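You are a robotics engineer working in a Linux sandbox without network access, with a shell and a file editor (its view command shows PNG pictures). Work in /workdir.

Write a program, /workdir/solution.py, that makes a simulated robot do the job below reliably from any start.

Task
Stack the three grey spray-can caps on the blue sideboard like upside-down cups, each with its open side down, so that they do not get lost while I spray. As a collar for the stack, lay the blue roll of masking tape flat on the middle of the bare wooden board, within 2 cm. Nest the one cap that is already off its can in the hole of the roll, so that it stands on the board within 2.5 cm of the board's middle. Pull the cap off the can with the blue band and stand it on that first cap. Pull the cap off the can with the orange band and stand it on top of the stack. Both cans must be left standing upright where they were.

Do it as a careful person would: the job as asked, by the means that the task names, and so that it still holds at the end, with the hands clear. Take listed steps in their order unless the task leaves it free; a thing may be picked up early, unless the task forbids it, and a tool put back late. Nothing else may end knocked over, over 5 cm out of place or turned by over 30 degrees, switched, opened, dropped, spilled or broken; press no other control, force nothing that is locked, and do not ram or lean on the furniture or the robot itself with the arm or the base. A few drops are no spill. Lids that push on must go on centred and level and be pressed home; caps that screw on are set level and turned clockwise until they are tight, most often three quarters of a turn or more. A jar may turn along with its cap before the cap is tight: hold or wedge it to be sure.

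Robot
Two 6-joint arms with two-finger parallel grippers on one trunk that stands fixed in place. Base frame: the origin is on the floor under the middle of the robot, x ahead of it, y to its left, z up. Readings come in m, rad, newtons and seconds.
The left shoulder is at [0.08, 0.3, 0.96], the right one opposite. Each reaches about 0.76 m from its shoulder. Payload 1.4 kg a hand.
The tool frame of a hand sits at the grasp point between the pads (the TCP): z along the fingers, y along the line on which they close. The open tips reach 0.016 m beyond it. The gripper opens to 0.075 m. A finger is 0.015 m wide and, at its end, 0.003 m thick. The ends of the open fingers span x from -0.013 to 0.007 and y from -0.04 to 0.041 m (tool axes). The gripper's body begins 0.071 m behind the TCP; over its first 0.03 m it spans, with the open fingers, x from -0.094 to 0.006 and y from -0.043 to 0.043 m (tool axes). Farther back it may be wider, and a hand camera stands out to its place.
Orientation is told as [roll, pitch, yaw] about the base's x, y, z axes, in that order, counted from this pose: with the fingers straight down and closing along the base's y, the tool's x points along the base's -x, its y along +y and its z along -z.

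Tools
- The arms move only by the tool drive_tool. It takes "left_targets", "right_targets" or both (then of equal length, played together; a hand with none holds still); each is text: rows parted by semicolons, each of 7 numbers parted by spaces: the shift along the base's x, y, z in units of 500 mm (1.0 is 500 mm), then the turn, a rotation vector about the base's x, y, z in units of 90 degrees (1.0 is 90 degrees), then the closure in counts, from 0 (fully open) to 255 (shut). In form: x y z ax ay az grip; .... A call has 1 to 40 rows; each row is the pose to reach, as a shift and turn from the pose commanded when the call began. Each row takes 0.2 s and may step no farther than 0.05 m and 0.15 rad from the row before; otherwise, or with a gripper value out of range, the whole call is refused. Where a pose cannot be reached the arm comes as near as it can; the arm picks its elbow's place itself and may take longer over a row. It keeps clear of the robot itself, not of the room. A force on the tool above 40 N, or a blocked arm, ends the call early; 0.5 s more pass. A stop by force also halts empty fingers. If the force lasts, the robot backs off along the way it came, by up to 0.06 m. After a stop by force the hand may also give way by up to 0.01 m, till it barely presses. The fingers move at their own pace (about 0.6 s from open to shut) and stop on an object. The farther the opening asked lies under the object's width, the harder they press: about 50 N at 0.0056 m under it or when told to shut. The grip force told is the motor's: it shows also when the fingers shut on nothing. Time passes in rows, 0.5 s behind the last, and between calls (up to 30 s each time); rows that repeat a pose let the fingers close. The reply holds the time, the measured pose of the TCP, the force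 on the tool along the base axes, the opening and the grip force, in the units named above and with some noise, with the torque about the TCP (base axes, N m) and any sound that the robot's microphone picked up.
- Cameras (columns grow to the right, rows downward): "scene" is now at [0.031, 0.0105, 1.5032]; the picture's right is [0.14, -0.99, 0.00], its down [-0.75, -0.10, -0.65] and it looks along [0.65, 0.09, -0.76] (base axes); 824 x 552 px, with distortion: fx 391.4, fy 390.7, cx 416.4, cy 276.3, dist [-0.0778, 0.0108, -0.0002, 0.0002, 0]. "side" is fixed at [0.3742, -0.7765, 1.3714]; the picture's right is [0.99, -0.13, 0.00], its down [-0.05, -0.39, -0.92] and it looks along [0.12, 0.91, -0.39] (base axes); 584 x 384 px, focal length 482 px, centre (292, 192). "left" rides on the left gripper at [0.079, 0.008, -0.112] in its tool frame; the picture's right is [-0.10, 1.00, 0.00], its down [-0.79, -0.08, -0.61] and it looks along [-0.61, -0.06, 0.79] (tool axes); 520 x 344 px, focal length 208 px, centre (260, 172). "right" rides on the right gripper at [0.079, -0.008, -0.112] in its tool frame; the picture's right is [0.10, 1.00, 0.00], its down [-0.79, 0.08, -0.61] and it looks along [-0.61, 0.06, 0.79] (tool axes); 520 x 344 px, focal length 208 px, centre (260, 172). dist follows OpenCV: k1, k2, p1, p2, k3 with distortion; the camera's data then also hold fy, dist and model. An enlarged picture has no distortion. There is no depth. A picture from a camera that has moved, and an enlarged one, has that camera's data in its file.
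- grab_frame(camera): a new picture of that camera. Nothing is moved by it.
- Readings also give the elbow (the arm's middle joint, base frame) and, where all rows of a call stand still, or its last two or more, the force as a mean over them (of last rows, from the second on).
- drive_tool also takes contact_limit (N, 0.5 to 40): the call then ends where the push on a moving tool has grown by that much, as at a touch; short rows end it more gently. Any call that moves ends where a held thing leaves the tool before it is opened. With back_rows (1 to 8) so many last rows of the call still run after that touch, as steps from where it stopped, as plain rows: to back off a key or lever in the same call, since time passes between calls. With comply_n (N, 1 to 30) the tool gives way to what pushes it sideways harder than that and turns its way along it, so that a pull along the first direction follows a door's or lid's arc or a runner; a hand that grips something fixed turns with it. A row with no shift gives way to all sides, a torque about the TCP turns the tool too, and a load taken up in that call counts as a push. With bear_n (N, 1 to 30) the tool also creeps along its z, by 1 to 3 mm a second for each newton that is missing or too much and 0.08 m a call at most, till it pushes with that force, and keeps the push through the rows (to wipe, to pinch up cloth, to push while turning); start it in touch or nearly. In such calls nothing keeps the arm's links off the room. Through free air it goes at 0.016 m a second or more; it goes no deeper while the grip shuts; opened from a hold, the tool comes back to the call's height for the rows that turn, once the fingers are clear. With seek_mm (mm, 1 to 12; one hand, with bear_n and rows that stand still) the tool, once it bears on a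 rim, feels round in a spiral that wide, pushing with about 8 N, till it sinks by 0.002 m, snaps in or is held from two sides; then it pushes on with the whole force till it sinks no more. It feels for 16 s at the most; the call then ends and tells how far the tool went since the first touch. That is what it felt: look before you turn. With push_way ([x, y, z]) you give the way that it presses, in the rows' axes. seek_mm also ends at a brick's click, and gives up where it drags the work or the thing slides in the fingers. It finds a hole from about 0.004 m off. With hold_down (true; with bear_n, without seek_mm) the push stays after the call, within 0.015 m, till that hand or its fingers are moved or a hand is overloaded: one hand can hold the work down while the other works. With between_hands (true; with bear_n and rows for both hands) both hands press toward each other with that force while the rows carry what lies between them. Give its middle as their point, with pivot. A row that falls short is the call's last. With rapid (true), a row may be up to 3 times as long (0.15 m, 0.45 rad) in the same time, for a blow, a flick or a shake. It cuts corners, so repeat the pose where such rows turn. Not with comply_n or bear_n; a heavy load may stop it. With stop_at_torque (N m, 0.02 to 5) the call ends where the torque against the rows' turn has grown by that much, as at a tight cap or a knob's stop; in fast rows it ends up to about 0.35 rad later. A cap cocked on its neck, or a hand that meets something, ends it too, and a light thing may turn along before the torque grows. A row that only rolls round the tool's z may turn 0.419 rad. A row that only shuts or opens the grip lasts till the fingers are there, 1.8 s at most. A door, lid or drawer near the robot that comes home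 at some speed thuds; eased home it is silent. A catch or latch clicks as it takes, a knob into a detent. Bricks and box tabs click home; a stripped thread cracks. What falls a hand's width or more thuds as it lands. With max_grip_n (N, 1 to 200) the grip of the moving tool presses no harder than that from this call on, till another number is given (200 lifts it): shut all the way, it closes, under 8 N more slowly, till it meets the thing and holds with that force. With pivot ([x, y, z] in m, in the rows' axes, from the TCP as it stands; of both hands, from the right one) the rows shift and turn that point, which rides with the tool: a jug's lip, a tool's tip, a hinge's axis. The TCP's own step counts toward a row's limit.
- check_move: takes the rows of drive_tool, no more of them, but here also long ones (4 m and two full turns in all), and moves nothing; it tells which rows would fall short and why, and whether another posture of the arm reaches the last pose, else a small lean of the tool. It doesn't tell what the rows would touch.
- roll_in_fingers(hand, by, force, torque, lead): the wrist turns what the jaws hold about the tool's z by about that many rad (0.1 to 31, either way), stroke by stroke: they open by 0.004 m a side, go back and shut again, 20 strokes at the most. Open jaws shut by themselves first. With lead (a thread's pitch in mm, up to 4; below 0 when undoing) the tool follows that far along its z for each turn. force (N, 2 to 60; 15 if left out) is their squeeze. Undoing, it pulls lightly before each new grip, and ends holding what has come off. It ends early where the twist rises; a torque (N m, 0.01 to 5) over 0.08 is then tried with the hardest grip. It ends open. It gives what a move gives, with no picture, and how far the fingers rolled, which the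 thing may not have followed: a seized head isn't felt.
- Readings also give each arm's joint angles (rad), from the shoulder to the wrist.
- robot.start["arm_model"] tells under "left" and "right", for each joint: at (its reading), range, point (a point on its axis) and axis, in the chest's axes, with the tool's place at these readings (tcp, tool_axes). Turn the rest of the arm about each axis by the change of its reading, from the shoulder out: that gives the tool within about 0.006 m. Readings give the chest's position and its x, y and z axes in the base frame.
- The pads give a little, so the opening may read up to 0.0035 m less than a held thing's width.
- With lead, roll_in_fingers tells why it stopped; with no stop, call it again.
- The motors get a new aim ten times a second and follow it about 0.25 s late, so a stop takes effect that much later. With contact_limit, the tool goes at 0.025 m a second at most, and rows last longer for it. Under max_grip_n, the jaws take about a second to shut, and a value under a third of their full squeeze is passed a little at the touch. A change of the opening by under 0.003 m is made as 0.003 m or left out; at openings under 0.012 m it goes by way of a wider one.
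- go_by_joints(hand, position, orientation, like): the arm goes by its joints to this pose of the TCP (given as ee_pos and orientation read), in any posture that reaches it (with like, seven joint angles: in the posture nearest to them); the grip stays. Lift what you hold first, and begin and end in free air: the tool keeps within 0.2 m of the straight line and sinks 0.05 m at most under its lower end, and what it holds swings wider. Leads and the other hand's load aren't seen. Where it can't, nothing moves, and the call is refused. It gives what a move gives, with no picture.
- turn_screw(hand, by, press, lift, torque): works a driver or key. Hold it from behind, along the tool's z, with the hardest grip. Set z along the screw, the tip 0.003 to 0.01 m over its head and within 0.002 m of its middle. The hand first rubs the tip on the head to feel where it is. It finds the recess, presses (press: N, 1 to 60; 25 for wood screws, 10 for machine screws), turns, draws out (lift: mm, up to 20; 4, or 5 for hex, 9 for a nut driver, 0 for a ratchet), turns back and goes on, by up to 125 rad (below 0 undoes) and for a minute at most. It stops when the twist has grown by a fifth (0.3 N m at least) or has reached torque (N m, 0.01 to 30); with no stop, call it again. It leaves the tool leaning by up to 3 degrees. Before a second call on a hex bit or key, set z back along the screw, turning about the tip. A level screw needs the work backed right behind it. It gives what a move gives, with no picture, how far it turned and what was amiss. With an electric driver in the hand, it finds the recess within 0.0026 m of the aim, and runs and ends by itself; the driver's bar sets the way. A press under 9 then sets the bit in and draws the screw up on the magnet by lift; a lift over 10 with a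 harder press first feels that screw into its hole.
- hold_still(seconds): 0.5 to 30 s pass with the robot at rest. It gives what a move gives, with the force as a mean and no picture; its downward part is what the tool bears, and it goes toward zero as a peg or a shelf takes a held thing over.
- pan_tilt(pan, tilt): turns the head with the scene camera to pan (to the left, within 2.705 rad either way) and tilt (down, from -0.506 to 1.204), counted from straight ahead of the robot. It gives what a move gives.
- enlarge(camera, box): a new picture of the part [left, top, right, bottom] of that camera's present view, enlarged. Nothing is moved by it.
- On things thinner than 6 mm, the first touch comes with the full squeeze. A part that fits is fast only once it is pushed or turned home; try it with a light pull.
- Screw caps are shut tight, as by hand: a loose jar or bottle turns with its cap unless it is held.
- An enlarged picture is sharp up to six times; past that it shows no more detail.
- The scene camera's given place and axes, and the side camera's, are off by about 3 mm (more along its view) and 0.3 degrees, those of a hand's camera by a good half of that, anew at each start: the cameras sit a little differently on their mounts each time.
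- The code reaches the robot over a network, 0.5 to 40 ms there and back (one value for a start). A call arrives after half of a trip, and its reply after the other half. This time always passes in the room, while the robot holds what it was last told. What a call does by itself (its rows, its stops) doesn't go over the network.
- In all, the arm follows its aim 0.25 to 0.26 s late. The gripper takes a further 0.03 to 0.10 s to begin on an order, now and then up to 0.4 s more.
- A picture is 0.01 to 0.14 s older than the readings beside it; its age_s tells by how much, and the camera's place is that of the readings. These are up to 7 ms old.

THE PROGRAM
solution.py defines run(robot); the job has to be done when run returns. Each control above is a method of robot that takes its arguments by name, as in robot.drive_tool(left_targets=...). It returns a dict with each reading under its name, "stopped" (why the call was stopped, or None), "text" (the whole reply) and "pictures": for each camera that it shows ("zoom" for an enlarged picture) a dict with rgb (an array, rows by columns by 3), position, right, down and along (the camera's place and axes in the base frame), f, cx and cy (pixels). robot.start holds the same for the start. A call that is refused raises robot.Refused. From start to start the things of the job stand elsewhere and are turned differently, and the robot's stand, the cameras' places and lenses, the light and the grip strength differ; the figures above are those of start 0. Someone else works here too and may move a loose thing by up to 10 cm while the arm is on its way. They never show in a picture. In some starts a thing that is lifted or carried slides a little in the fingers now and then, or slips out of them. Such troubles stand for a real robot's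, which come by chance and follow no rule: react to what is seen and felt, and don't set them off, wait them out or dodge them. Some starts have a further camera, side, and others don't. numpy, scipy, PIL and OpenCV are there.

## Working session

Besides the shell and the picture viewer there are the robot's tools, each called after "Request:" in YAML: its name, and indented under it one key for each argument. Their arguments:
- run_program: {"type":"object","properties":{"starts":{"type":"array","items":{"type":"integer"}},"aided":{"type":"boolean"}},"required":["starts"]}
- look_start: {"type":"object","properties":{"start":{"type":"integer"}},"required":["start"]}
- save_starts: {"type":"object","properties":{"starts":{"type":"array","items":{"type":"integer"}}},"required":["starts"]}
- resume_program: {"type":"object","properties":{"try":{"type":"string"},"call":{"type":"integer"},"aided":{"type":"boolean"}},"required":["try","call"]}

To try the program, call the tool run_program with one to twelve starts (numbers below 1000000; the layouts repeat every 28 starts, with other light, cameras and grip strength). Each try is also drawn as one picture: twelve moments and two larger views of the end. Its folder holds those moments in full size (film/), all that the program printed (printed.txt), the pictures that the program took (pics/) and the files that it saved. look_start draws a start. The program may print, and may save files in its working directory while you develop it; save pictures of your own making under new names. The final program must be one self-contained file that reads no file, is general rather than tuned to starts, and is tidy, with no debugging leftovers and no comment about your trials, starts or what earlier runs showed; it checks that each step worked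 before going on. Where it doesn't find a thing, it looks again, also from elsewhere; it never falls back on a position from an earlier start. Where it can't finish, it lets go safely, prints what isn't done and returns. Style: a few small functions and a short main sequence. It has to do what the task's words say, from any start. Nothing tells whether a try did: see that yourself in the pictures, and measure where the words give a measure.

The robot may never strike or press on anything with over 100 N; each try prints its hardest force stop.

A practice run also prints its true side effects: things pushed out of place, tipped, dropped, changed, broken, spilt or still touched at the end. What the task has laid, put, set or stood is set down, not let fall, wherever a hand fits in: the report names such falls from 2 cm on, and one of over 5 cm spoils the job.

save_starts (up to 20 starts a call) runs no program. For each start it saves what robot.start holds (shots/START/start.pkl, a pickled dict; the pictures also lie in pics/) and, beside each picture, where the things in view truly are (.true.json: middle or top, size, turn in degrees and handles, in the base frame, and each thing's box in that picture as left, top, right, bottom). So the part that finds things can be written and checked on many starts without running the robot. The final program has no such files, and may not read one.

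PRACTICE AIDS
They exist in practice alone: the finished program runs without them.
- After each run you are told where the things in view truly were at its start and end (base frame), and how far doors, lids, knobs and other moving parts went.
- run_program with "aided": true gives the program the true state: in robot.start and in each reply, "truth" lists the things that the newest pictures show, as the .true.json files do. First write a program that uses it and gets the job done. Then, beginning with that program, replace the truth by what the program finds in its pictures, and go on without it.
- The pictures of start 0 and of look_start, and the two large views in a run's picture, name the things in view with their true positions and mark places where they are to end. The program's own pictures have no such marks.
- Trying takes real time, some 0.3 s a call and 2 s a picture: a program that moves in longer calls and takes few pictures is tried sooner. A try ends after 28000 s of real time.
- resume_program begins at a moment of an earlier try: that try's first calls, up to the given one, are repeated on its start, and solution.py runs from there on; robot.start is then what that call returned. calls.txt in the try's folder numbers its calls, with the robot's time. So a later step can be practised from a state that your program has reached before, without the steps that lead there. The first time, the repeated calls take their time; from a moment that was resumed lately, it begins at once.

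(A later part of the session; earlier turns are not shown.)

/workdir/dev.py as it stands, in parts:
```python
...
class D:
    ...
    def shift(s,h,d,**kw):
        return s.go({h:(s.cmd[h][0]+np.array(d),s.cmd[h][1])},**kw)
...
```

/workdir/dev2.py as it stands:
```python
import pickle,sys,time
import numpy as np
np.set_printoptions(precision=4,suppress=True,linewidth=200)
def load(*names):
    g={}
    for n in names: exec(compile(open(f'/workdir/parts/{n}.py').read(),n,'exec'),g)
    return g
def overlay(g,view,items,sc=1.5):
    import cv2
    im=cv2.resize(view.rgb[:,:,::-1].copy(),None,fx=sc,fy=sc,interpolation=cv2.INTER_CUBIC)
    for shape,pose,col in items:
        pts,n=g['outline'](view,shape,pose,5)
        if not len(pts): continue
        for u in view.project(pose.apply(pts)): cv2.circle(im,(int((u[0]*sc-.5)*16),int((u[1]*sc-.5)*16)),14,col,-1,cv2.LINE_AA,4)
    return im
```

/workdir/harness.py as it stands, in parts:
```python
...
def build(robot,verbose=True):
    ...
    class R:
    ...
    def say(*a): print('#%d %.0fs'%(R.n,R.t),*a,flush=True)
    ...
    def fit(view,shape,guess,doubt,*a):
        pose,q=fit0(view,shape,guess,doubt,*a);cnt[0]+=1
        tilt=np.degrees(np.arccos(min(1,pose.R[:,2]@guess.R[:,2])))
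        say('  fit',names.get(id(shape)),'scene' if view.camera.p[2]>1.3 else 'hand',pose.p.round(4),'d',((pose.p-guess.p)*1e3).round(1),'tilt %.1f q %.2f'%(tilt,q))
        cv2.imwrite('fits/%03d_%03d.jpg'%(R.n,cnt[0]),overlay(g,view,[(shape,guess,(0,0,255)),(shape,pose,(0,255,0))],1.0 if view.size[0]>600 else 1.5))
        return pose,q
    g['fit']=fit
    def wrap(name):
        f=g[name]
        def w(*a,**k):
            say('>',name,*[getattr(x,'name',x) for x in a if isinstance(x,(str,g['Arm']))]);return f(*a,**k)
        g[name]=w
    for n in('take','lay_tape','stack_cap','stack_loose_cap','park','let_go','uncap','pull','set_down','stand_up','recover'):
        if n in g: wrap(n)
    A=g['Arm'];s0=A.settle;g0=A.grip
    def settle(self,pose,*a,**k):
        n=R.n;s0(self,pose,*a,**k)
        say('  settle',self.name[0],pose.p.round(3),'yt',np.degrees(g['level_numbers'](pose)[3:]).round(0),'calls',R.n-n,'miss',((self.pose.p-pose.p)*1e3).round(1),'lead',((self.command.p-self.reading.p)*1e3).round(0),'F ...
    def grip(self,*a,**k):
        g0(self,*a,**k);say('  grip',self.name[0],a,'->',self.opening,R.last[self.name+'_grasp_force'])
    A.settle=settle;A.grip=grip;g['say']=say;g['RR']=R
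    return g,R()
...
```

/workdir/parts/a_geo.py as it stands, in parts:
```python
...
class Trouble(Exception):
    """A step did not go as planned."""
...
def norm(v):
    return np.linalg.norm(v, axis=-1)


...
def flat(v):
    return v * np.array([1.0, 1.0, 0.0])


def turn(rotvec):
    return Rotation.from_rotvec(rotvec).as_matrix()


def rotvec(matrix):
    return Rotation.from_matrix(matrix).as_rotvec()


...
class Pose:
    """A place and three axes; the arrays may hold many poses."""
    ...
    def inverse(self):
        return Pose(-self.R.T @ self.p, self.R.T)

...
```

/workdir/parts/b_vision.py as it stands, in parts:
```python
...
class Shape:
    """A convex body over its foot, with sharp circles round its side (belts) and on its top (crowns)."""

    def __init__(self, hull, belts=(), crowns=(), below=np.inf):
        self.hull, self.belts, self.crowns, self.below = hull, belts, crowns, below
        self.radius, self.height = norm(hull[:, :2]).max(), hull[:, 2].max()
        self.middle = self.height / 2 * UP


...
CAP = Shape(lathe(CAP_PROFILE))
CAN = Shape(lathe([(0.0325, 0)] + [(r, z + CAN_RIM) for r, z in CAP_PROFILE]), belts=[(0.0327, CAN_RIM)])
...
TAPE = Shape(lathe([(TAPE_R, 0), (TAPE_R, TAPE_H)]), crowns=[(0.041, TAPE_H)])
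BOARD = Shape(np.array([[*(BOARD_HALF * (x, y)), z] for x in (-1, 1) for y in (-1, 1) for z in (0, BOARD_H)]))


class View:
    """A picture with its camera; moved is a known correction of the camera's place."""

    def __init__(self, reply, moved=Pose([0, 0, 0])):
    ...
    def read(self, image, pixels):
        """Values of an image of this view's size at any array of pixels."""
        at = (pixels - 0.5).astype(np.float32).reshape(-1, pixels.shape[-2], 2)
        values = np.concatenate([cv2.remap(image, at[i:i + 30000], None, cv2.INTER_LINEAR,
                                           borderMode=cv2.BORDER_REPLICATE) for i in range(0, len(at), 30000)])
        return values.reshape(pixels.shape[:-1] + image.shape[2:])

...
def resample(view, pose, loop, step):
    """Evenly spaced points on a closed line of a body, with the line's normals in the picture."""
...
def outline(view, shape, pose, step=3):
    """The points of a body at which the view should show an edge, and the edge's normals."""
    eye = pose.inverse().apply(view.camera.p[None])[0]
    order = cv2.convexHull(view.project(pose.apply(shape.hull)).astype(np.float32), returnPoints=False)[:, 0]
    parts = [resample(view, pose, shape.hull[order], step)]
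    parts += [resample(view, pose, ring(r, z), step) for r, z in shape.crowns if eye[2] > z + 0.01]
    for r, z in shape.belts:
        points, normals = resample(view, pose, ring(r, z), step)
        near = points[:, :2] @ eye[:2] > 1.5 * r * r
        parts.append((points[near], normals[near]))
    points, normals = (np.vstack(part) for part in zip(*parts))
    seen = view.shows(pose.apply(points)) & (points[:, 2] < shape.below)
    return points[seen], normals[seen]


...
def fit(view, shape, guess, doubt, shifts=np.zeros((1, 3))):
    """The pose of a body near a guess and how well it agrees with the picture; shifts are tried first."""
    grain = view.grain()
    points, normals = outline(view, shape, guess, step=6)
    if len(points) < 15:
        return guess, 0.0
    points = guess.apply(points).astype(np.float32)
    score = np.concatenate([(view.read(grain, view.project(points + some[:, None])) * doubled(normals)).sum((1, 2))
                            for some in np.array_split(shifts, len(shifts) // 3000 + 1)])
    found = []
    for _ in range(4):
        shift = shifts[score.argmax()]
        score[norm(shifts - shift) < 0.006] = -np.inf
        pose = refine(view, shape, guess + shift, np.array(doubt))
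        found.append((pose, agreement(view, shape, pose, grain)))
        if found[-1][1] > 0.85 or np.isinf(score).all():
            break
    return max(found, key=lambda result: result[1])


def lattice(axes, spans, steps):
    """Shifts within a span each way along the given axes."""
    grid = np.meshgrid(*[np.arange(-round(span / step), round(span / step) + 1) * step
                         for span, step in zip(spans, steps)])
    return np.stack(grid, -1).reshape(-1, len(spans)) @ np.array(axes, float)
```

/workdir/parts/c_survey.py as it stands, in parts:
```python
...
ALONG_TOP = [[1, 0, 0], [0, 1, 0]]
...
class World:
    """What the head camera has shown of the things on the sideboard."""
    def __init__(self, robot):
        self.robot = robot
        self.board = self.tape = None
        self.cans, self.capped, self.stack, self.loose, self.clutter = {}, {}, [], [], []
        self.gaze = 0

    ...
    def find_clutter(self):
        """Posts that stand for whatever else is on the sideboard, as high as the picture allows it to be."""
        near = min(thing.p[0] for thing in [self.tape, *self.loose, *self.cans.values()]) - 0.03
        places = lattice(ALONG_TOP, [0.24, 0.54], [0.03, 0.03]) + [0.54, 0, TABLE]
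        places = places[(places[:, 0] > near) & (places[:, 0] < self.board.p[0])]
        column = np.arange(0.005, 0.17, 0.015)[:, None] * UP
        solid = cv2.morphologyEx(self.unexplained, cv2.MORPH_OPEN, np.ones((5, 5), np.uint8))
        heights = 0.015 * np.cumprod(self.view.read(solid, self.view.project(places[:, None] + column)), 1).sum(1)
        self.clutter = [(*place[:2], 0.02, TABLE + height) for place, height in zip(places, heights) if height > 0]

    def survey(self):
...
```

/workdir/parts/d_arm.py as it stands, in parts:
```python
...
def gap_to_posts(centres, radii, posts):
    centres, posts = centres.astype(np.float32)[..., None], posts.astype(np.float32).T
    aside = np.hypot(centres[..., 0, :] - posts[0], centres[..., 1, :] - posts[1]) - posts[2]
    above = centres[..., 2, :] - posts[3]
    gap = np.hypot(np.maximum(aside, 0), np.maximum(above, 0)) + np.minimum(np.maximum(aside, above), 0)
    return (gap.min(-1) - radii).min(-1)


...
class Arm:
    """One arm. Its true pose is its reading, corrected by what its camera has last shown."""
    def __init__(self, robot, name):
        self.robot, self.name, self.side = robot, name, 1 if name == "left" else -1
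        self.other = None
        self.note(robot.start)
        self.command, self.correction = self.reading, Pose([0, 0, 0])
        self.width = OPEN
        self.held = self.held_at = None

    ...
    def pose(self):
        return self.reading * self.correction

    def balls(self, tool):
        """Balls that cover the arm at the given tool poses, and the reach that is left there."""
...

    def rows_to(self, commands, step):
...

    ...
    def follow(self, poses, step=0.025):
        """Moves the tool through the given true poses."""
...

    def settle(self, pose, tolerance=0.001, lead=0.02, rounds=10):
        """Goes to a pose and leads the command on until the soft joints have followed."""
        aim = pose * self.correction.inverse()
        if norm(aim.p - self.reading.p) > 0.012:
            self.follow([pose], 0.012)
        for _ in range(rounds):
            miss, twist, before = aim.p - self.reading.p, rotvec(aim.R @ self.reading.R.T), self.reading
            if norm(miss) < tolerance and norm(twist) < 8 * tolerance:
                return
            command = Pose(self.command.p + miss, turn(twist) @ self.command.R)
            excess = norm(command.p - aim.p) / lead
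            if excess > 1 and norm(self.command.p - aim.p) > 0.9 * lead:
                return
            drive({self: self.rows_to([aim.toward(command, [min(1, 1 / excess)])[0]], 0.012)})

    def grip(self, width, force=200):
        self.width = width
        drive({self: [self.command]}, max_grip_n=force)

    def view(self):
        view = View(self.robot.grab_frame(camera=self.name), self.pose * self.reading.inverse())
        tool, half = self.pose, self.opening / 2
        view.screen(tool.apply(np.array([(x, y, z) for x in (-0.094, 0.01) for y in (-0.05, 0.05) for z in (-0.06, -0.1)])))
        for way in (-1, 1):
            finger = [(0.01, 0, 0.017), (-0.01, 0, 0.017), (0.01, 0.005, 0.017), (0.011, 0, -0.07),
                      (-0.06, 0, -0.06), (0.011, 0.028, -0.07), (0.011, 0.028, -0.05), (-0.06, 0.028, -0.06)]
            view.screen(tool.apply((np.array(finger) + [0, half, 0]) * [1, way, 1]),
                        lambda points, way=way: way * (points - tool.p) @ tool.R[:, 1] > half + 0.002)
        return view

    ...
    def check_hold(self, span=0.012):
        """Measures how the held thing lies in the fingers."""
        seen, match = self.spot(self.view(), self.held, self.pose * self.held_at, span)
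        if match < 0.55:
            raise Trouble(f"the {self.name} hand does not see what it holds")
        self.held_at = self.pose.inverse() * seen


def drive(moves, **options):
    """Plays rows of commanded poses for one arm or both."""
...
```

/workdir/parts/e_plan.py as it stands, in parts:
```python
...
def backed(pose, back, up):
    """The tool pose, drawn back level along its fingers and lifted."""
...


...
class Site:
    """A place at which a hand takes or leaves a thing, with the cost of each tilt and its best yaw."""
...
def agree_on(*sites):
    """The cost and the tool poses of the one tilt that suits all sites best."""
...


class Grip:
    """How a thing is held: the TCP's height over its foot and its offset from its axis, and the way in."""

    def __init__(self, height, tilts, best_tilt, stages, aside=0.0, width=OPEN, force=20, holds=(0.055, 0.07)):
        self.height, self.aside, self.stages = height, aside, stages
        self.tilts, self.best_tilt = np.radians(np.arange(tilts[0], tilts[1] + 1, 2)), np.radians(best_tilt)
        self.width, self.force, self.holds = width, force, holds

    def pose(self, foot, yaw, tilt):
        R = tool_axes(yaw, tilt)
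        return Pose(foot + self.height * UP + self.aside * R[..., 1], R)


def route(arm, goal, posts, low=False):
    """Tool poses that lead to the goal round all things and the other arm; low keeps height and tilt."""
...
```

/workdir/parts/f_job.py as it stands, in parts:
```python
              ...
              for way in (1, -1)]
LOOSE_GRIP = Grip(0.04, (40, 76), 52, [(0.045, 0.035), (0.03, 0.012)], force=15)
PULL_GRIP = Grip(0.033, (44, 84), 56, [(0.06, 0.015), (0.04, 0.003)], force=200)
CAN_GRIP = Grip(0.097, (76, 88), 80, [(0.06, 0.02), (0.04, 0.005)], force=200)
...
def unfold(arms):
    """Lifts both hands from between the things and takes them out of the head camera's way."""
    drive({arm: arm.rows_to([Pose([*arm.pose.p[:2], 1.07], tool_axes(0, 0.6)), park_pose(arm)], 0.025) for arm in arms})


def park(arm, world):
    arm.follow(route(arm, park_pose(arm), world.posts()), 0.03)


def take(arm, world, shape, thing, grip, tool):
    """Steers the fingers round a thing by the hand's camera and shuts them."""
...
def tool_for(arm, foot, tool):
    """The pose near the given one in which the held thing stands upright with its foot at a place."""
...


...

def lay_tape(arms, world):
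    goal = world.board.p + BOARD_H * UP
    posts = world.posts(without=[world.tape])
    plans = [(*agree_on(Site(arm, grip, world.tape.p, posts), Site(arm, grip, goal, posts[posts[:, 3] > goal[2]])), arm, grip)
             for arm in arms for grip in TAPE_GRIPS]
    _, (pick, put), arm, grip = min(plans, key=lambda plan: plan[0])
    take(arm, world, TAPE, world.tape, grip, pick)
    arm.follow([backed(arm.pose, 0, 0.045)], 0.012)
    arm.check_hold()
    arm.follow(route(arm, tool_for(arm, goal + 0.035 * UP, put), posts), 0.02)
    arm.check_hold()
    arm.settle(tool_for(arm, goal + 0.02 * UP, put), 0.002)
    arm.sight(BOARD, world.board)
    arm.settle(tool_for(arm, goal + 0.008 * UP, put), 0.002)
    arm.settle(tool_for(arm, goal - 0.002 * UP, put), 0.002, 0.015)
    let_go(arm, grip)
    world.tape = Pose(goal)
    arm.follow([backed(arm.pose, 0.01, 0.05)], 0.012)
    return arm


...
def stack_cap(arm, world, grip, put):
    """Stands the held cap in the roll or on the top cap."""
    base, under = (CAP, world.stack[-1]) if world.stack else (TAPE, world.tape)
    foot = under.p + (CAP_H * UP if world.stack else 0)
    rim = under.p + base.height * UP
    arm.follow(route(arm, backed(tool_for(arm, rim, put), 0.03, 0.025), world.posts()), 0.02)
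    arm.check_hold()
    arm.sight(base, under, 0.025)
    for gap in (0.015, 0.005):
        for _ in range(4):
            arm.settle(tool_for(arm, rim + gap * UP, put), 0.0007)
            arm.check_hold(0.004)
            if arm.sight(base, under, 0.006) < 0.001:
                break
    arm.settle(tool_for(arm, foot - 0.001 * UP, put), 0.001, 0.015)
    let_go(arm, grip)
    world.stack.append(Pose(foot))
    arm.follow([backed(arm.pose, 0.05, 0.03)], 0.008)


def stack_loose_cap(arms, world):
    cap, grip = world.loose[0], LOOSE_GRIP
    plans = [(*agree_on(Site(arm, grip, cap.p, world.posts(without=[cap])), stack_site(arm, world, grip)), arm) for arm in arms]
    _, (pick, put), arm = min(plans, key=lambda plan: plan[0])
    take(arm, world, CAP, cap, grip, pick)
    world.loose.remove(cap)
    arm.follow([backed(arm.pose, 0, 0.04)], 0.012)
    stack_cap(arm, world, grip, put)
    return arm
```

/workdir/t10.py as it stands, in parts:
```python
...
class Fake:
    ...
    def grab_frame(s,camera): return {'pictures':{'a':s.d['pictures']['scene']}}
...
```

```bash
cd /workdir && python3 - <<'E'
p='parts/b_vision.py';s=open(p).read()
s=s.replace('''    """A convex body over its foot, with sharp circles round its side (belts) and on its top (crowns)."""

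    def __init__(self, hull, belts=(), crowns=(), below=np.inf):
        self.hull, self.belts, self.crowns, self.below = hull, belts, crowns, below
''','''    """A convex body over its foot, with circles round its side (belts) and on its top (crowns), or a set of wires."""

    def __init__(self, hull, belts=(), crowns=(), below=np.inf, wires=()):
        self.hull, self.belts, self.crowns, self.below, self.wires = hull, belts, crowns, below, wires
''')
s=s.replace('''for z in (0, BOARD_H)]))
''','''for z in (0, BOARD_H)]))
FINGER_EDGES = [[(-0.0371, 0, -0.03), (-0.0135, 0, 0.006)], [(0.0075, 0.0019, 0.013), (0.0075, 0.0053, -0.006)],
                [(0.0075, 0.0077, -0.016), (0.0075, 0.0178, -0.04)]]
FINGER_WIRES = [np.add(edge, [0, OPEN / 2, 0]) * [1, way, 1] for edge in FINGER_EDGES for way in (-1, 1)]
FINGERS = Shape(np.vstack(FINGER_WIRES), wires=FINGER_WIRES)
''')
s=s.replace('''    parts = [resample(view, pose, shape.hull[order], step)]
''','''    parts = [resample(view, pose, loop, step) for loop in shape.wires or [shape.hull[order]]]
''')
s=s.replace('''                            for some in np.array_split(shifts, len(shifts) // 3000 + 1)])
''','''                            for some in np.array_split(shifts, len(shifts) // 3000 + 1)])
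    score = score / len(points) - 2 * norm(shifts)
''')
open(p,'w').write(s)

p='parts/d_arm.py';s=open(p).read()
a=s.index('    def settle(');b=s.index('    def grip(')
s=s[:a]+'''    def shift(self, by, twist=np.zeros(3), step=0.012):
        drive({self: self.rows_to([Pose(self.command.p + by, turn(twist) @ self.command.R)], step)})

    def settle(self, pose, tolerance=0.001):
        """Goes to a pose and leads the command on until the soft joints have followed."""
        gain = 1
        for _ in range(12):
            before = self.pose
            miss, twist = pose.p - before.p, rotvec(pose.R @ before.R.T)
            if norm(miss) < tolerance and norm(twist) < 8 * tolerance:
                return
            if norm(self.command.p - self.reading.p) > 0.032:
                raise Trouble(f"the {self.name} arm is held up")
            self.shift(miss + (gain - 1) * np.clip(miss, -0.003, 0.003), twist)
            gain = 2 if norm(self.pose.p - before.p) < 0.3 * norm(miss) else 1

    def touch_down(self, pose):
        """Sinks toward a pose, and past it if need be, until what the hand holds stands."""
        stalled = 0
        for _ in range(30):
            before = self.pose.p
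            self.shift(0.5 * flat(pose.p - before) * (before[2] > pose.p[2] + 0.002) - 0.003 * UP)
            stalled = stalled + 1 if before[2] - self.pose.p[2] < 0.001 else 0
            if stalled >= (2 if self.pose.p[2] < pose.p[2] + 0.002 else 7):
                return
        raise Trouble(f"the {self.name} hand found nothing to stand its load on")

'''+s[b:]
s=s.replace('''        self.width = OPEN
''','''        self.width, self.mount = OPEN, np.zeros(3)
''')
s=s.replace('''    def view(self):
        view = View(self.robot.grab_frame(camera=self.name), self.pose * self.reading.inverse())
''','''    def calibrate(self):
        """Finds how the camera sits on its mount from where it shows the open fingers."""
        view = View(self.robot.grab_frame(camera=self.name), self.reading.inverse())
        seen, match = fit(view, FINGERS, Pose([0, 0, 0]), [0.003] * 3 + [1e-6] * 3,
                          lattice(np.eye(3), [0.005] * 3, [0.001] * 3))
        if match > 0.7:
            self.mount = -seen.p

    def view(self):
        view = View(self.robot.grab_frame(camera=self.name), self.pose * Pose(self.mount) * self.reading.inverse())
''')
s=s.replace('''        seen, match = self.spot(self.view(), self.held, self.pose * self.held_at, span)
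''','''        shape = self.held
        if shape is CAP:
            across, squeeze = self.held_at.R[1], min(self.opening + 0.0004 - 2 * CAP_R, 0) / (2 * CAP_R)
            shape = Shape(CAP.hull + squeeze * dot(CAP.hull, across) * across)
        seen, match = self.spot(self.view(), shape, self.pose * self.held_at, span)
''')
open(p,'w').write(s)

p='parts/e_plan.py';s=open(p).read()
s=s.replace('''    def __init__(self, height, tilts, best_tilt, stages, aside=0.0, width=OPEN, force=20, holds=(0.055, 0.07)):
        self.height, self.aside, self.stages = height, aside, stages
''','''    def __init__(self, height, tilts, best_tilt, stages, aside=0.0, width=OPEN, force=20, holds=(0.05, 0.07), back=0.0):
        self.height, self.aside, self.back, self.stages = height, aside, back, stages
''')
s=s.replace('''        return Pose(foot + self.height * UP + self.aside * R[..., 1], R)
''','''        return backed(Pose(foot + self.aside * R[..., 1], R), self.back, self.height)
''')
open(p,'w').write(s)

p='parts/f_job.py';s=open(p).read()
s=s.replace('LOOSE_GRIP = Grip(0.04, (40, 76), 52, [(0.045, 0.035), (0.03, 0.012)], force=15)','LOOSE_GRIP = Grip(0.045, (46, 76), 56, [(0.045, 0.035), (0.03, 0.012)], force=15, back=0.003)')
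s=s.replace('''    arm.settle(tool_for(arm, goal - 0.002 * UP, put), 0.002, 0.015)
''','''    arm.touch_down(tool_for(arm, goal, put))
''')
s=s.replace('''    arm.settle(tool_for(arm, foot - 0.001 * UP, put), 0.001, 0.015)
''','''    arm.touch_down(tool_for(arm, foot, put))
''')
s=s.replace('''for arm in arms})
''','''for arm in arms})
    for arm in arms:
        arm.calibrate()
''')
s=s.replace('''    arm.follow([backed(arm.pose, 0.01, 0.05)], 0.012)''','''    draw_back(arm, 0.01, 0.055)''')
s=s.replace('''    arm.follow([backed(arm.pose, 0.05, 0.03)], 0.008)''','''    draw_back(arm, 0.05, 0.04)''')
s=s.replace('''    arm.follow([backed(arm.pose, 0, 0.045)], 0.012)''','''    arm.settle(backed(arm.pose, 0, 0.035), 0.005)''')
s=s.replace('''    arm.follow([backed(arm.pose, 0, 0.04)], 0.012)''','''    arm.settle(backed(arm.pose, 0, 0.035), 0.005)''')
s=s.replace('''def lay_tape(''','''def draw_back(arm, back, up):
    arm.shift(backed(arm.pose, back, up).p - arm.pose.p, step=0.008)


def lay_tape(''')
s+='''
def standing_can(foot):
    return np.array([[*foot[:2], CAP_R, foot[2] + CAN.height]])


def free_spots(world, posts):
    """Places on the open middle of the sideboard, where both hands can work."""
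    spots = lattice(ALONG_TOP, [0.04, 0.2], [0.04, 0.04]) + [max(world.front, 0.4) + 0.04, 0, TABLE]
    return spots[gap_to_posts(spots[:, None], CAP_R, posts) > 0.03]


def plan_pull(holder, puller, world, can):
    """The holder's poses at the can's place and at the work spot, and the puller's pose on the cap there."""
    posts = world.posts(without=[can])
    home = Site(holder, CAN_GRIP, can.p, posts, standing_can(can.p))
    plans = []
    for spot in free_spots(world, posts):
        cost, (pick, hold) = agree_on(home, Site(holder, CAN_GRIP, spot, posts, standing_can(spot), lean=-0.5 * holder.side))
        more, (pull,) = agree_on(Site(puller, PULL_GRIP, spot + CAN_RIM * UP, posts, other=holder.balls(hold)[:2]))
        plans.append((cost + more + 2 * norm(spot - can.p), spot, pick, hold, pull))
    return min(plans, key=lambda plan: plan[0])[1:]


def carry_low(arm, world, foot, tool):
    arm.settle(backed(arm.pose, 0, 0.02), 0.004)
    arm.follow(route(arm, tool_for(arm, foot + 0.024 * UP, tool), world.posts(), low=True), 0.015)
    arm.settle(tool_for(arm, foot + 0.01 * UP, tool), 0.002)
    arm.touch_down(tool_for(arm, foot, tool))


def prepare_pull(arms, world, name):
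    can = world.cans[name]
    holder, puller = arms if name == "blue" else arms[::-1]
    spot, pick, hold, pull = plan_pull(holder, puller, world, can)
    take(holder, world, CAN, can, CAN_GRIP, pick)
    del world.cans[name]
    carry_low(holder, world, spot, hold)
    world.cans[name] = Pose(spot)
    take(puller, world, CAP, Pose(spot + CAN_RIM * UP), PULL_GRIP, pull)
    return holder, puller
'''
open(p,'w').write(s)
p='parts/c_survey.py';s=open(p).read()
s=s.replace('''        near = min(thing.p[0] for thing in [self.tape, *self.loose, *self.cans.values()]) - 0.03
''','''        self.front = min(thing.p[0] for thing in [self.tape, *self.loose, *self.cans.values()])
''').replace('(places[:, 0] > near)','(places[:, 0] > self.front - 0.03)')
s=s.replace("self.board = self.tape = None\n","self.board = self.tape = self.front = None\n")
open(p,'w').write(s)
p='harness.py';s=open(p).read()
s=s.replace("    A.settle=settle;","""    t0=A.touch_down
    def touch_down(self,pose,*a,**k):
        n=R.n;t0(self,pose,*a,**k)
        say('  down',self.name[0],'calls',R.n-n,'miss',((self.pose.p-pose.p)*1e3).round(1),'lead',((self.command.p-self.reading.p)*1e3).round(0),'F',self.force)
    A.touch_down=touch_down
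    A.settle=settle;""").replace("names.get(id(shape))","names.get(id(shape),'held')").replace("'recover')","'recover','carry_low','plan_pull')")
open(p,'w').write(s)
E
cat > solution.py <<'E'
import sys; sys.path.insert(0,'/workdir')
import harness
def run(robot):
    g,robot=harness.build(robot);globals().update(g)
    arms=[Arm(robot,'left'),Arm(robot,'right')];arms[0].other,arms[1].other=arms[::-1]
    world=World(robot)
    unfold(arms);world.survey()
    park(lay_tape(arms,world),world);world.survey()
    park(stack_loose_cap(arms,world),world);world.survey()
    h,p=prepare_pull(arms,world,'blue')
    h0,p0=h.reading,p.reading
    for i in range(20):
        drive({h:[h.command+-0.004*UP],p:[p.command+0.004*UP]})
        say(i,*[(((a.reading.p-b.p)*1e3).round(1),np.degrees(rotvec(a.reading.R@b.R.T)).round(1),((a.command.p-a.reading.p)*1e3).round(),a.force,a.opening) for a,b in((h,h0),(p,p0))])
        if p.reading.p[2]-p0.p[2]>0.04: break
    p.check_hold(0.02);h.check_hold()
E
```

```text
(no output)
```

Request:
run_program:
  starts: [0]
  aided: true

```text
start 0: the program crashed; ended at 177 s after 176 calls; force stops 0; side effects: spray paint is still touched; picture: runs/010_start0/film.png
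truly, at the start (base frame, m): masking tape middle [0.41, 0.242, 0.812], turned -73.0 degrees; bare sample board middle [0.649, -0.065, 0.809], turned -98.0 degrees; lid middle [0.44, -0.03, 0.826], turned 90.0 degrees; spray can middle [0.568, 0.252, 0.889], turned -36.0 degrees; lid middle [0.568, 0.252, 0.973], turned -36.0 degrees; spray can middle [0.551, -0.222, 0.889], turned 77.0 degrees; lid middle [0.551, -0.222, 0.973], turned 77.0 degrees; dial middle [0.45, 0.45, 0.848], turned to 0.0 degrees (shut 0.0, open 355.0); kitchen timer middle [0.45, 0.45, 0.817], turned 90.0 degrees; kitchen scale middle [0.64, 0.4, 0.809], turned 90.0 degrees; hand vacuum middle [0.52, -0.521, 0.876], turned 100.0 degrees; top sideboard drawer middle [0.474, -0.15, 0.63], slid to 0.0 (shut 0.0, open 0.308)
truly, at the end (base frame, m): masking tape middle [0.653, -0.07, 0.83], turned -105.0 degrees; bare sample board middle [0.649, -0.065, 0.809], turned -98.0 degrees; lid middle [0.656, -0.069, 0.844], turned 76.0 degrees; spray can middle [0.564, 0.251, 0.893], turned -37.0 degrees; lid middle [0.57, 0.25, 0.976], turned -37.0 degrees; spray can middle [0.551, -0.222, 0.889], turned 77.0 degrees; lid middle [0.551, -0.222, 0.973], turned 77.0 degrees; kitchen scale middle [0.64, 0.4, 0.809], turned 90.0 degrees; dial middle [0.45, 0.45, 0.848], turned to 0.0 degrees (shut 0.0, open 355.0); hand vacuum power button middle [0.506, -0.442, 0.952], slid to -0.0 (shut 0.0, open 0.002); kitchen timer middle [0.45, 0.45, 0.817], turned 90.0 degrees; kitchen scale tare button middle [0.726, 0.455, 0.819], slid to -0.0 (shut 0.0, open 0.002); hand vacuum middle [0.52, -0.521, 0.876], turned 100.0 degrees
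truly, parts that move: dial turns from 0 (shut) to 355 (open) degrees: 0 at the start, 0 to 0 on the way, 0 at the end; top sideboard drawer slides from 0 (shut) to 308 (open) mm: 0 at the start, 0 to 0 on the way, 0 at the end; hand vacuum power button slides from 0 (shut) to 2 (open) mm: -0 at the start, -0 to -0 on the way, -0 at the end; kitchen scale tare button slides from 0 (shut) to 2 (open) mm: -0 at the start, -0 to -0 on the way, -0 at the end; left sideboard door turns from 0 (shut) to 108 (open) degrees: 0 at the start, 0 to 0 on the way, 0 at the end
. 80.] calls 6 miss [-0.5  0.2  0.3] lead [ 2. -1.  9.] F [ 0.4 -0.1 -0.2]
#155 162s   fit CAN hand [0.5648 0.244  0.8043] d [-0.8 -5.6  4.3] tilt 1.4 q 0.91
#156 163s   settle l [0.531 0.201 0.917] yt [54. 80.] calls 1 miss [-0.   0.6  1.3] lead [ 2. -2.  8.] F [-0.2  0.2 -2.8]
#157 163s   fit CAN hand [0.5651 0.2492 0.8   ] d [-0.5 -0.4  0. ] tilt 0.1 q 0.92
#162 168s   settle l [0.542 0.217 0.902] yt [54. 80.] calls 5 miss [ 0.8  0.3 -0.4] lead [ 2. -1.  1.] F [-4.4  2.   0.7]
#163 168s   fit CAN hand [0.5654 0.2493 0.8003] d [-0.3 -0.3  0.3] tilt 0.4 q 0.91
#165 170s   settle l [0.566 0.25  0.897] yt [54. 80.] calls 2 miss [ 0.8 -0.  -1. ] lead [-2.  2. -7.] F [-1.8 -0.4  2.3]
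#166 170s   fit CAN hand [0.5648 0.247  0.7987] d [-0.8 -2.6 -1.3] tilt 0.5 q 0.91
#169 172s   settle l [0.566 0.25  0.897] yt [54. 80.] calls 3 miss [-0.  -0.3 -0.7] lead [ 0. -1. -2.] F [-7.8  5.2  1.8]
#170 172s   fit CAN hand [0.566  0.2479 0.801 ] d [ 0.4 -1.7  1. ] tilt 0.2 q 0.93
#171 173s   settle l [0.566 0.25  0.897] yt [54. 80.] calls 1 miss [ 0.6  0.5 -0.6] lead [-0. -1. -2.] F [ 1.6 -2.5  0.5]
#172 173s   fit CAN hand [0.5651 0.249  0.8   ] d [-0.5 -0.6 -0. ] tilt 0.1 q 0.90
#173 174s   grip l (0, 200) -> 0.0647 50.1
#174 174s   fit CAN hand [0.5661 0.2495 0.8   ] d [ 0.5 -0.1  0. ] tilt 0.1 q 0.76
#174 174s > carry_low left
Traceback (most recent call last):
  File "solution.py", line 10, in run
    h,p=prepare_pull(arms,world,'blue')
        ~~~~~~~~~~~~^^^^^^^^^^^^^^^^^^^
  File "/workdir/parts/f_job.py", line 152, in prepare_pull
    carry_low(holder, world, spot, hold)
    ~~~~~~~~~^^^^^^^^^^^^^^^^^^^^^^^^^^^
  File "/workdir/harness.py", line 33, in w
    say('>',name,*[getattr(x,'name',x) for x in a if isinstance(x,(str,g['Arm']))]);return f(*a,**k)
                                                                                           ~^^^^^^^^
  File "/workdir/parts/f_job.py", line 140, in carry_low
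    arm.settle(backed(arm.pose, 0, 0.02), 0.004)
    ~~~~~~~~~~^^^^^^^^^^^^^^^^^^^^^^^^^^^^^^^^^^
  File "/workdir/harness.py", line 39, in settle
    n=R.n;s0(self,pose,*a,**k)
          ~~^^^^^^^^^^^^^^^^^^
  File "/workdir/parts/d_arm.py", line 118, in settle
    raise Trouble(f"the {self.name} arm is held up")
Trouble: the left arm is held up
```

```bash
cd /workdir && grep -v "fit.*scene" runs/010_start0/printed.txt | cut -c1-150 | sed -n '1,70p' | grep -E "down|grip|FING|held|>"; python3 - <<'E'
p='/workdir/harness.py';s=open(p).read()
s=s.replace("    A.touch_down=touch_down\n","""    A.touch_down=touch_down
    d0=g['drive'];g['LOG']=[0]
    def drive(moves,**k):
        try: d0(moves,**k)
        finally:
          if g['LOG'][0]:
            for a in moves: say('    d',a.name[0],a.pose.p.round(4),'yt',np.degrees(g['level_numbers'](a.pose)[3:]).round(1),'lead',((a.command.p-a.reading.p)*1e3).round(0),np.degrees(g['rotvec'](a.command.R@a.reading.R.T)).round(1),'F',a.force,a.opening)
    g['drive']=drive
""")
open(p,'w').write(s)
p='/workdir/parts/d_arm.py';s=open(p).read()
s=s.replace("> 0.032:","> 0.06:")
open(p,'w').write(s)
E
cat > solution.py <<'E'
import sys; sys.path.insert(0,'/workdir')
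import harness
def run(robot):
    g,robot=harness.build(robot);globals().update(g)
    arms=[Arm(robot,'left'),Arm(robot,'right')];arms[0].other,arms[1].other=arms[::-1]
    world=World(robot)
    unfold(arms);world.survey()
    c0=g['carry_low']
    def cl(*a):
        LOG[0]=1;c0(*a);LOG[0]=0
    g['carry_low']=cl
    h,p=prepare_pull(arms,world,'blue')
    LOG[0]=1
    h0,p0=h.reading,p.reading
    for i in range(25):
        drive({h:[h.command+-0.004*UP],p:[p.command+0.004*UP]})
        if p.reading.p[2]-p0.p[2]>0.04: break
    p.check_hold(0.02);h.check_hold()
E
```

```text
#2 4s   fit FINGERS hand [ 0.0027  0.0011 -0.0009] d [ 2.7  1.1 -0.9] tilt 0.0 q 1.00
#3 4s   fit FINGERS hand [ 0.0025 -0.0022 -0.0004] d [ 2.5 -2.2 -0.4] tilt 0.0 q 1.00
#11 5s > lay_tape
#11 5s > take right
#31 34s   grip r (0, 30) -> 0.0183 25.9
#53 56s   down r calls 7 miss [2.8 1.  1.8] lead [2. 0. 7.] F [11.2  5.1  0.5]
#53 56s > let_go right
#54 59s   grip r (0.042,) -> 0.0421 0.0
#55 61s > park right
#64 69s > stack_loose_cap
#64 69s > take right
#85 92s   grip r (0, 15) -> 0.0616 12.6
#86 92s   fit held hand [ 0.4421 -0.0306  0.7999] d [ 0.6 -0.5 -0.1] tilt 0.1 q 0.93
#88 94s > stack_cap right
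#90 99s   fit held hand [ 0.6219 -0.0781  0.8718] d [-0.5  0.2  0.2] tilt 0.1 q 0.91
#104 108s   fit held hand [ 0.6522 -0.0696  0.8591] d [-0.1  0.2  0. ] tilt 0.1 q 0.92
#113 114s   fit held hand [ 0.6537 -0.0696  0.8574] d [-0.  -0.2 -0.2] tilt 0.1 q 0.91
#123 120s   fit held hand [ 0.6531 -0.0693  0.8474] d [-0.5  0.1 -0.1] tilt 0.2 q 0.92
#136 128s   down r calls 12 miss [ 2.1  1.3 -0.2] lead [ -4.  -1. -12.] F [0.  0.7 2.8]
#136 128s > let_go right
#137 129s   grip r (0.075,) -> 0.0749 0.0
#138 132s > park right
#146 140s > plan_pull left right
#146 140s > take left
#173 174s   grip l (0, 200) -> 0.0647 50.1
```

Request:
run_program:
  starts: [0]
  aided: true

```text
start 0: the program ran to its end; ended at 102 s after 106 calls; force stops 0; side effects: spray paint was pushed out of place; spray paint is still touched; spray paint/cap is still touched; picture: runs/011_start0/film.png
truly, at the start (base frame, m): masking tape middle [0.41, 0.242, 0.812], turned -73.0 degrees; bare sample board middle [0.649, -0.065, 0.809], turned -98.0 degrees; lid middle [0.44, -0.03, 0.826], turned 90.0 degrees; spray can middle [0.568, 0.252, 0.889], turned -36.0 degrees; lid middle [0.568, 0.252, 0.973], turned -36.0 degrees; spray can middle [0.551, -0.222, 0.889], turned 77.0 degrees; lid middle [0.551, -0.222, 0.973], turned 77.0 degrees; dial middle [0.45, 0.45, 0.848], turned to 0.0 degrees (shut 0.0, open 355.0); kitchen timer middle [0.45, 0.45, 0.817], turned 90.0 degrees; kitchen scale middle [0.64, 0.4, 0.809], turned 90.0 degrees; hand vacuum middle [0.52, -0.521, 0.876], turned 100.0 degrees; top sideboard drawer middle [0.474, -0.15, 0.63], slid to 0.0 (shut 0.0, open 0.308)
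truly, at the end (base frame, m): masking tape middle [0.41, 0.242, 0.812], turned -73.0 degrees; bare sample board middle [0.649, -0.065, 0.809], turned -98.0 degrees; lid middle [0.44, -0.03, 0.826], turned 90.0 degrees; spray can middle [0.42, 0.043, 0.892], turned -137.0 degrees; lid middle [0.408, 0.059, 1.02], turned -138.0 degrees; spray can middle [0.551, -0.222, 0.889], turned 77.0 degrees; lid middle [0.551, -0.222, 0.973], turned 77.0 degrees; top sideboard drawer middle [0.474, -0.15, 0.63], slid to 0.0 (shut 0.0, open 0.308); dial middle [0.45, 0.45, 0.848], turned to 0.0 degrees (shut 0.0, open 355.0); kitchen timer middle [0.45, 0.45, 0.817], turned 90.0 degrees; kitchen scale middle [0.64, 0.4, 0.809], turned 90.0 degrees
truly, parts that move: dial turns from 0 (shut) to 355 (open) degrees: 0 at the start, 0 to 0 on the way, 0 at the end; top sideboard drawer slides from 0 (shut) to 308 (open) mm: 0 at the start, 0 to 0 on the way, 0 at the end; hand vacuum power button slides from 0 (shut) to 2 (open) mm: -0 at the start, -0 to -0 on the way, -0 at the end; kitchen scale tare button slides from 0 (shut) to 2 (open) mm: -0 at the start, -0 to -0 on the way, -0 at the end
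] [ 1.  -2.4 -0.1] F [-2.6  0.4  5.7] 0.0647
#95 96s     d r [0.4126 0.076  0.98  ] yt [92.4 51.3] lead [-0.  5. 17.] [1.9 0.1 0.2] F [-6.  -3.8 -6.8] 0.0647
#96 96s     d l [0.419  0.0719 0.895 ] yt [-47.4  87.2] lead [ 3.  2. -1.] [ 1.6 -1.9  0.1] F [-1.2  1.   3.6] 0.0647
#96 96s     d r [0.4127 0.0751 0.9803] yt [92.4 50.8] lead [-0.  6. 20.] [2.4 0.1 0.2] F [-6.8 -3.8 -7.2] 0.0647
#97 97s     d l [0.4196 0.0717 0.8943] yt [-47.5  88.1] lead [ 2.  2. -5.] [ 2.1 -1.3  0.3] F [-3.   2.3  6. ] 0.0647
#97 97s     d r [0.413  0.0733 0.9799] yt [92.4 50.3] lead [-1.  8. 25.] [ 2.9 -0.   0.2] F [ -8.3  -6.5 -10.1] 0.0647
#98 98s     d l [0.4205 0.0695 0.8954] yt [-47.7  89. ] lead [  2.   5. -10.] [ 2.8 -0.6  0.4] F [-2.   2.2  6. ] 0.0647
#98 98s     d r [0.414  0.0728 0.9815] yt [92.4 49.8] lead [-2.  8. 27.] [3.4 0.2 0.2] F [-5.2 -3.8 -9.3] 0.0647
#99 99s     d l [0.4204 0.0679 0.8947] yt [-48.2  89.2] lead [  2.   6. -14.] [ 2.9 -0.5  0.9] F [-1.7  0.9  9.1] 0.0647
#99 99s     d r [0.4132 0.0701 0.9807] yt [92.  48.8] lead [-1. 11. 31.] [ 4.4 -0.2  0.6] F [-6.6 -3.9 -9.3] 0.0647
#100 99s     d l [0.421  0.067  0.8927] yt [-48.2  89. ] lead [  1.   7. -16.] [ 2.9 -0.7  1. ] F [ 0.1  0.9 12.9] 0.0647
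#100 99s     d r [0.4142 0.0686 0.9785] yt [91.9 48. ] lead [-2. 13. 37.] [ 5.2 -0.6  0.7] F [-4.7 -2.4 -9.3] 0.0647
#101 100s     d l [0.4223 0.0653 0.8925] yt [-48.7  89.2] lead [  0.   9. -20.] [ 3.  -0.6  1.4] F [ 0.  -0.3 17. ] 0.0647
#101 100s     d r [0.4153 0.0667 0.9785] yt [91.5 47.3] lead [-3. 15. 41.] [ 5.9 -0.7  1.1] F [ -8.7  -5.4 -14.5] 0.0647
#102 101s SOUND heard: pop
#102 101s     d l [0.4251 0.0624 0.8919] yt [-49.   89.4] lead [ -3.  12. -23.] [ 3.2 -0.5  1.8] F [ 1.6 -2.  19.9] 0.0647
#102 101s     d r [0.4174 0.0769 1.0067] yt [91.8 51.2] lead [-5.  4. 18.] [ 2.1 -0.9  0.8] F [ 4.5  1.1 -1.3] 0.0647
#103 102s     d l [0.4266 0.0614 0.8915] yt [-49.   89.4] lead [ -4.  13. -27.] [ 3.2 -0.5  1.8] F [ 0.6 -0.9 19.3] 0.0647
#103 102s     d r [0.4157 0.0775 1.0171] yt [91.9 52.1] lead [-3.  4. 12.] [ 1.1 -0.5  0.6] F [ 1.  -0.2 -2.5] 0.0647
#104 102s     d l [0.4266 0.0613 0.8916] yt [-49.   89.4] lead [ -4.  13. -31.] [ 3.2 -0.5  1.8] F [ 0.7 -1.5 21.3] 0.0647
#104 102s     d r [0.4158 0.0786 1.0239] yt [92.  52.3] lead [-3.  3.  9.] [ 1.  -0.4  0.6] F [-1.2 -1.6 -2.7] 0.0647
#105 102s   fit held hand [0.4153 0.0831 0.9916] d [-0.5  5.  -0.4] tilt 3.3 q 0.87
#106 102s   fit CAN hand [0.4217 0.0644 0.7872] d [-14.6  14.2  -0.8] tilt 9.6 q 0.83
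```

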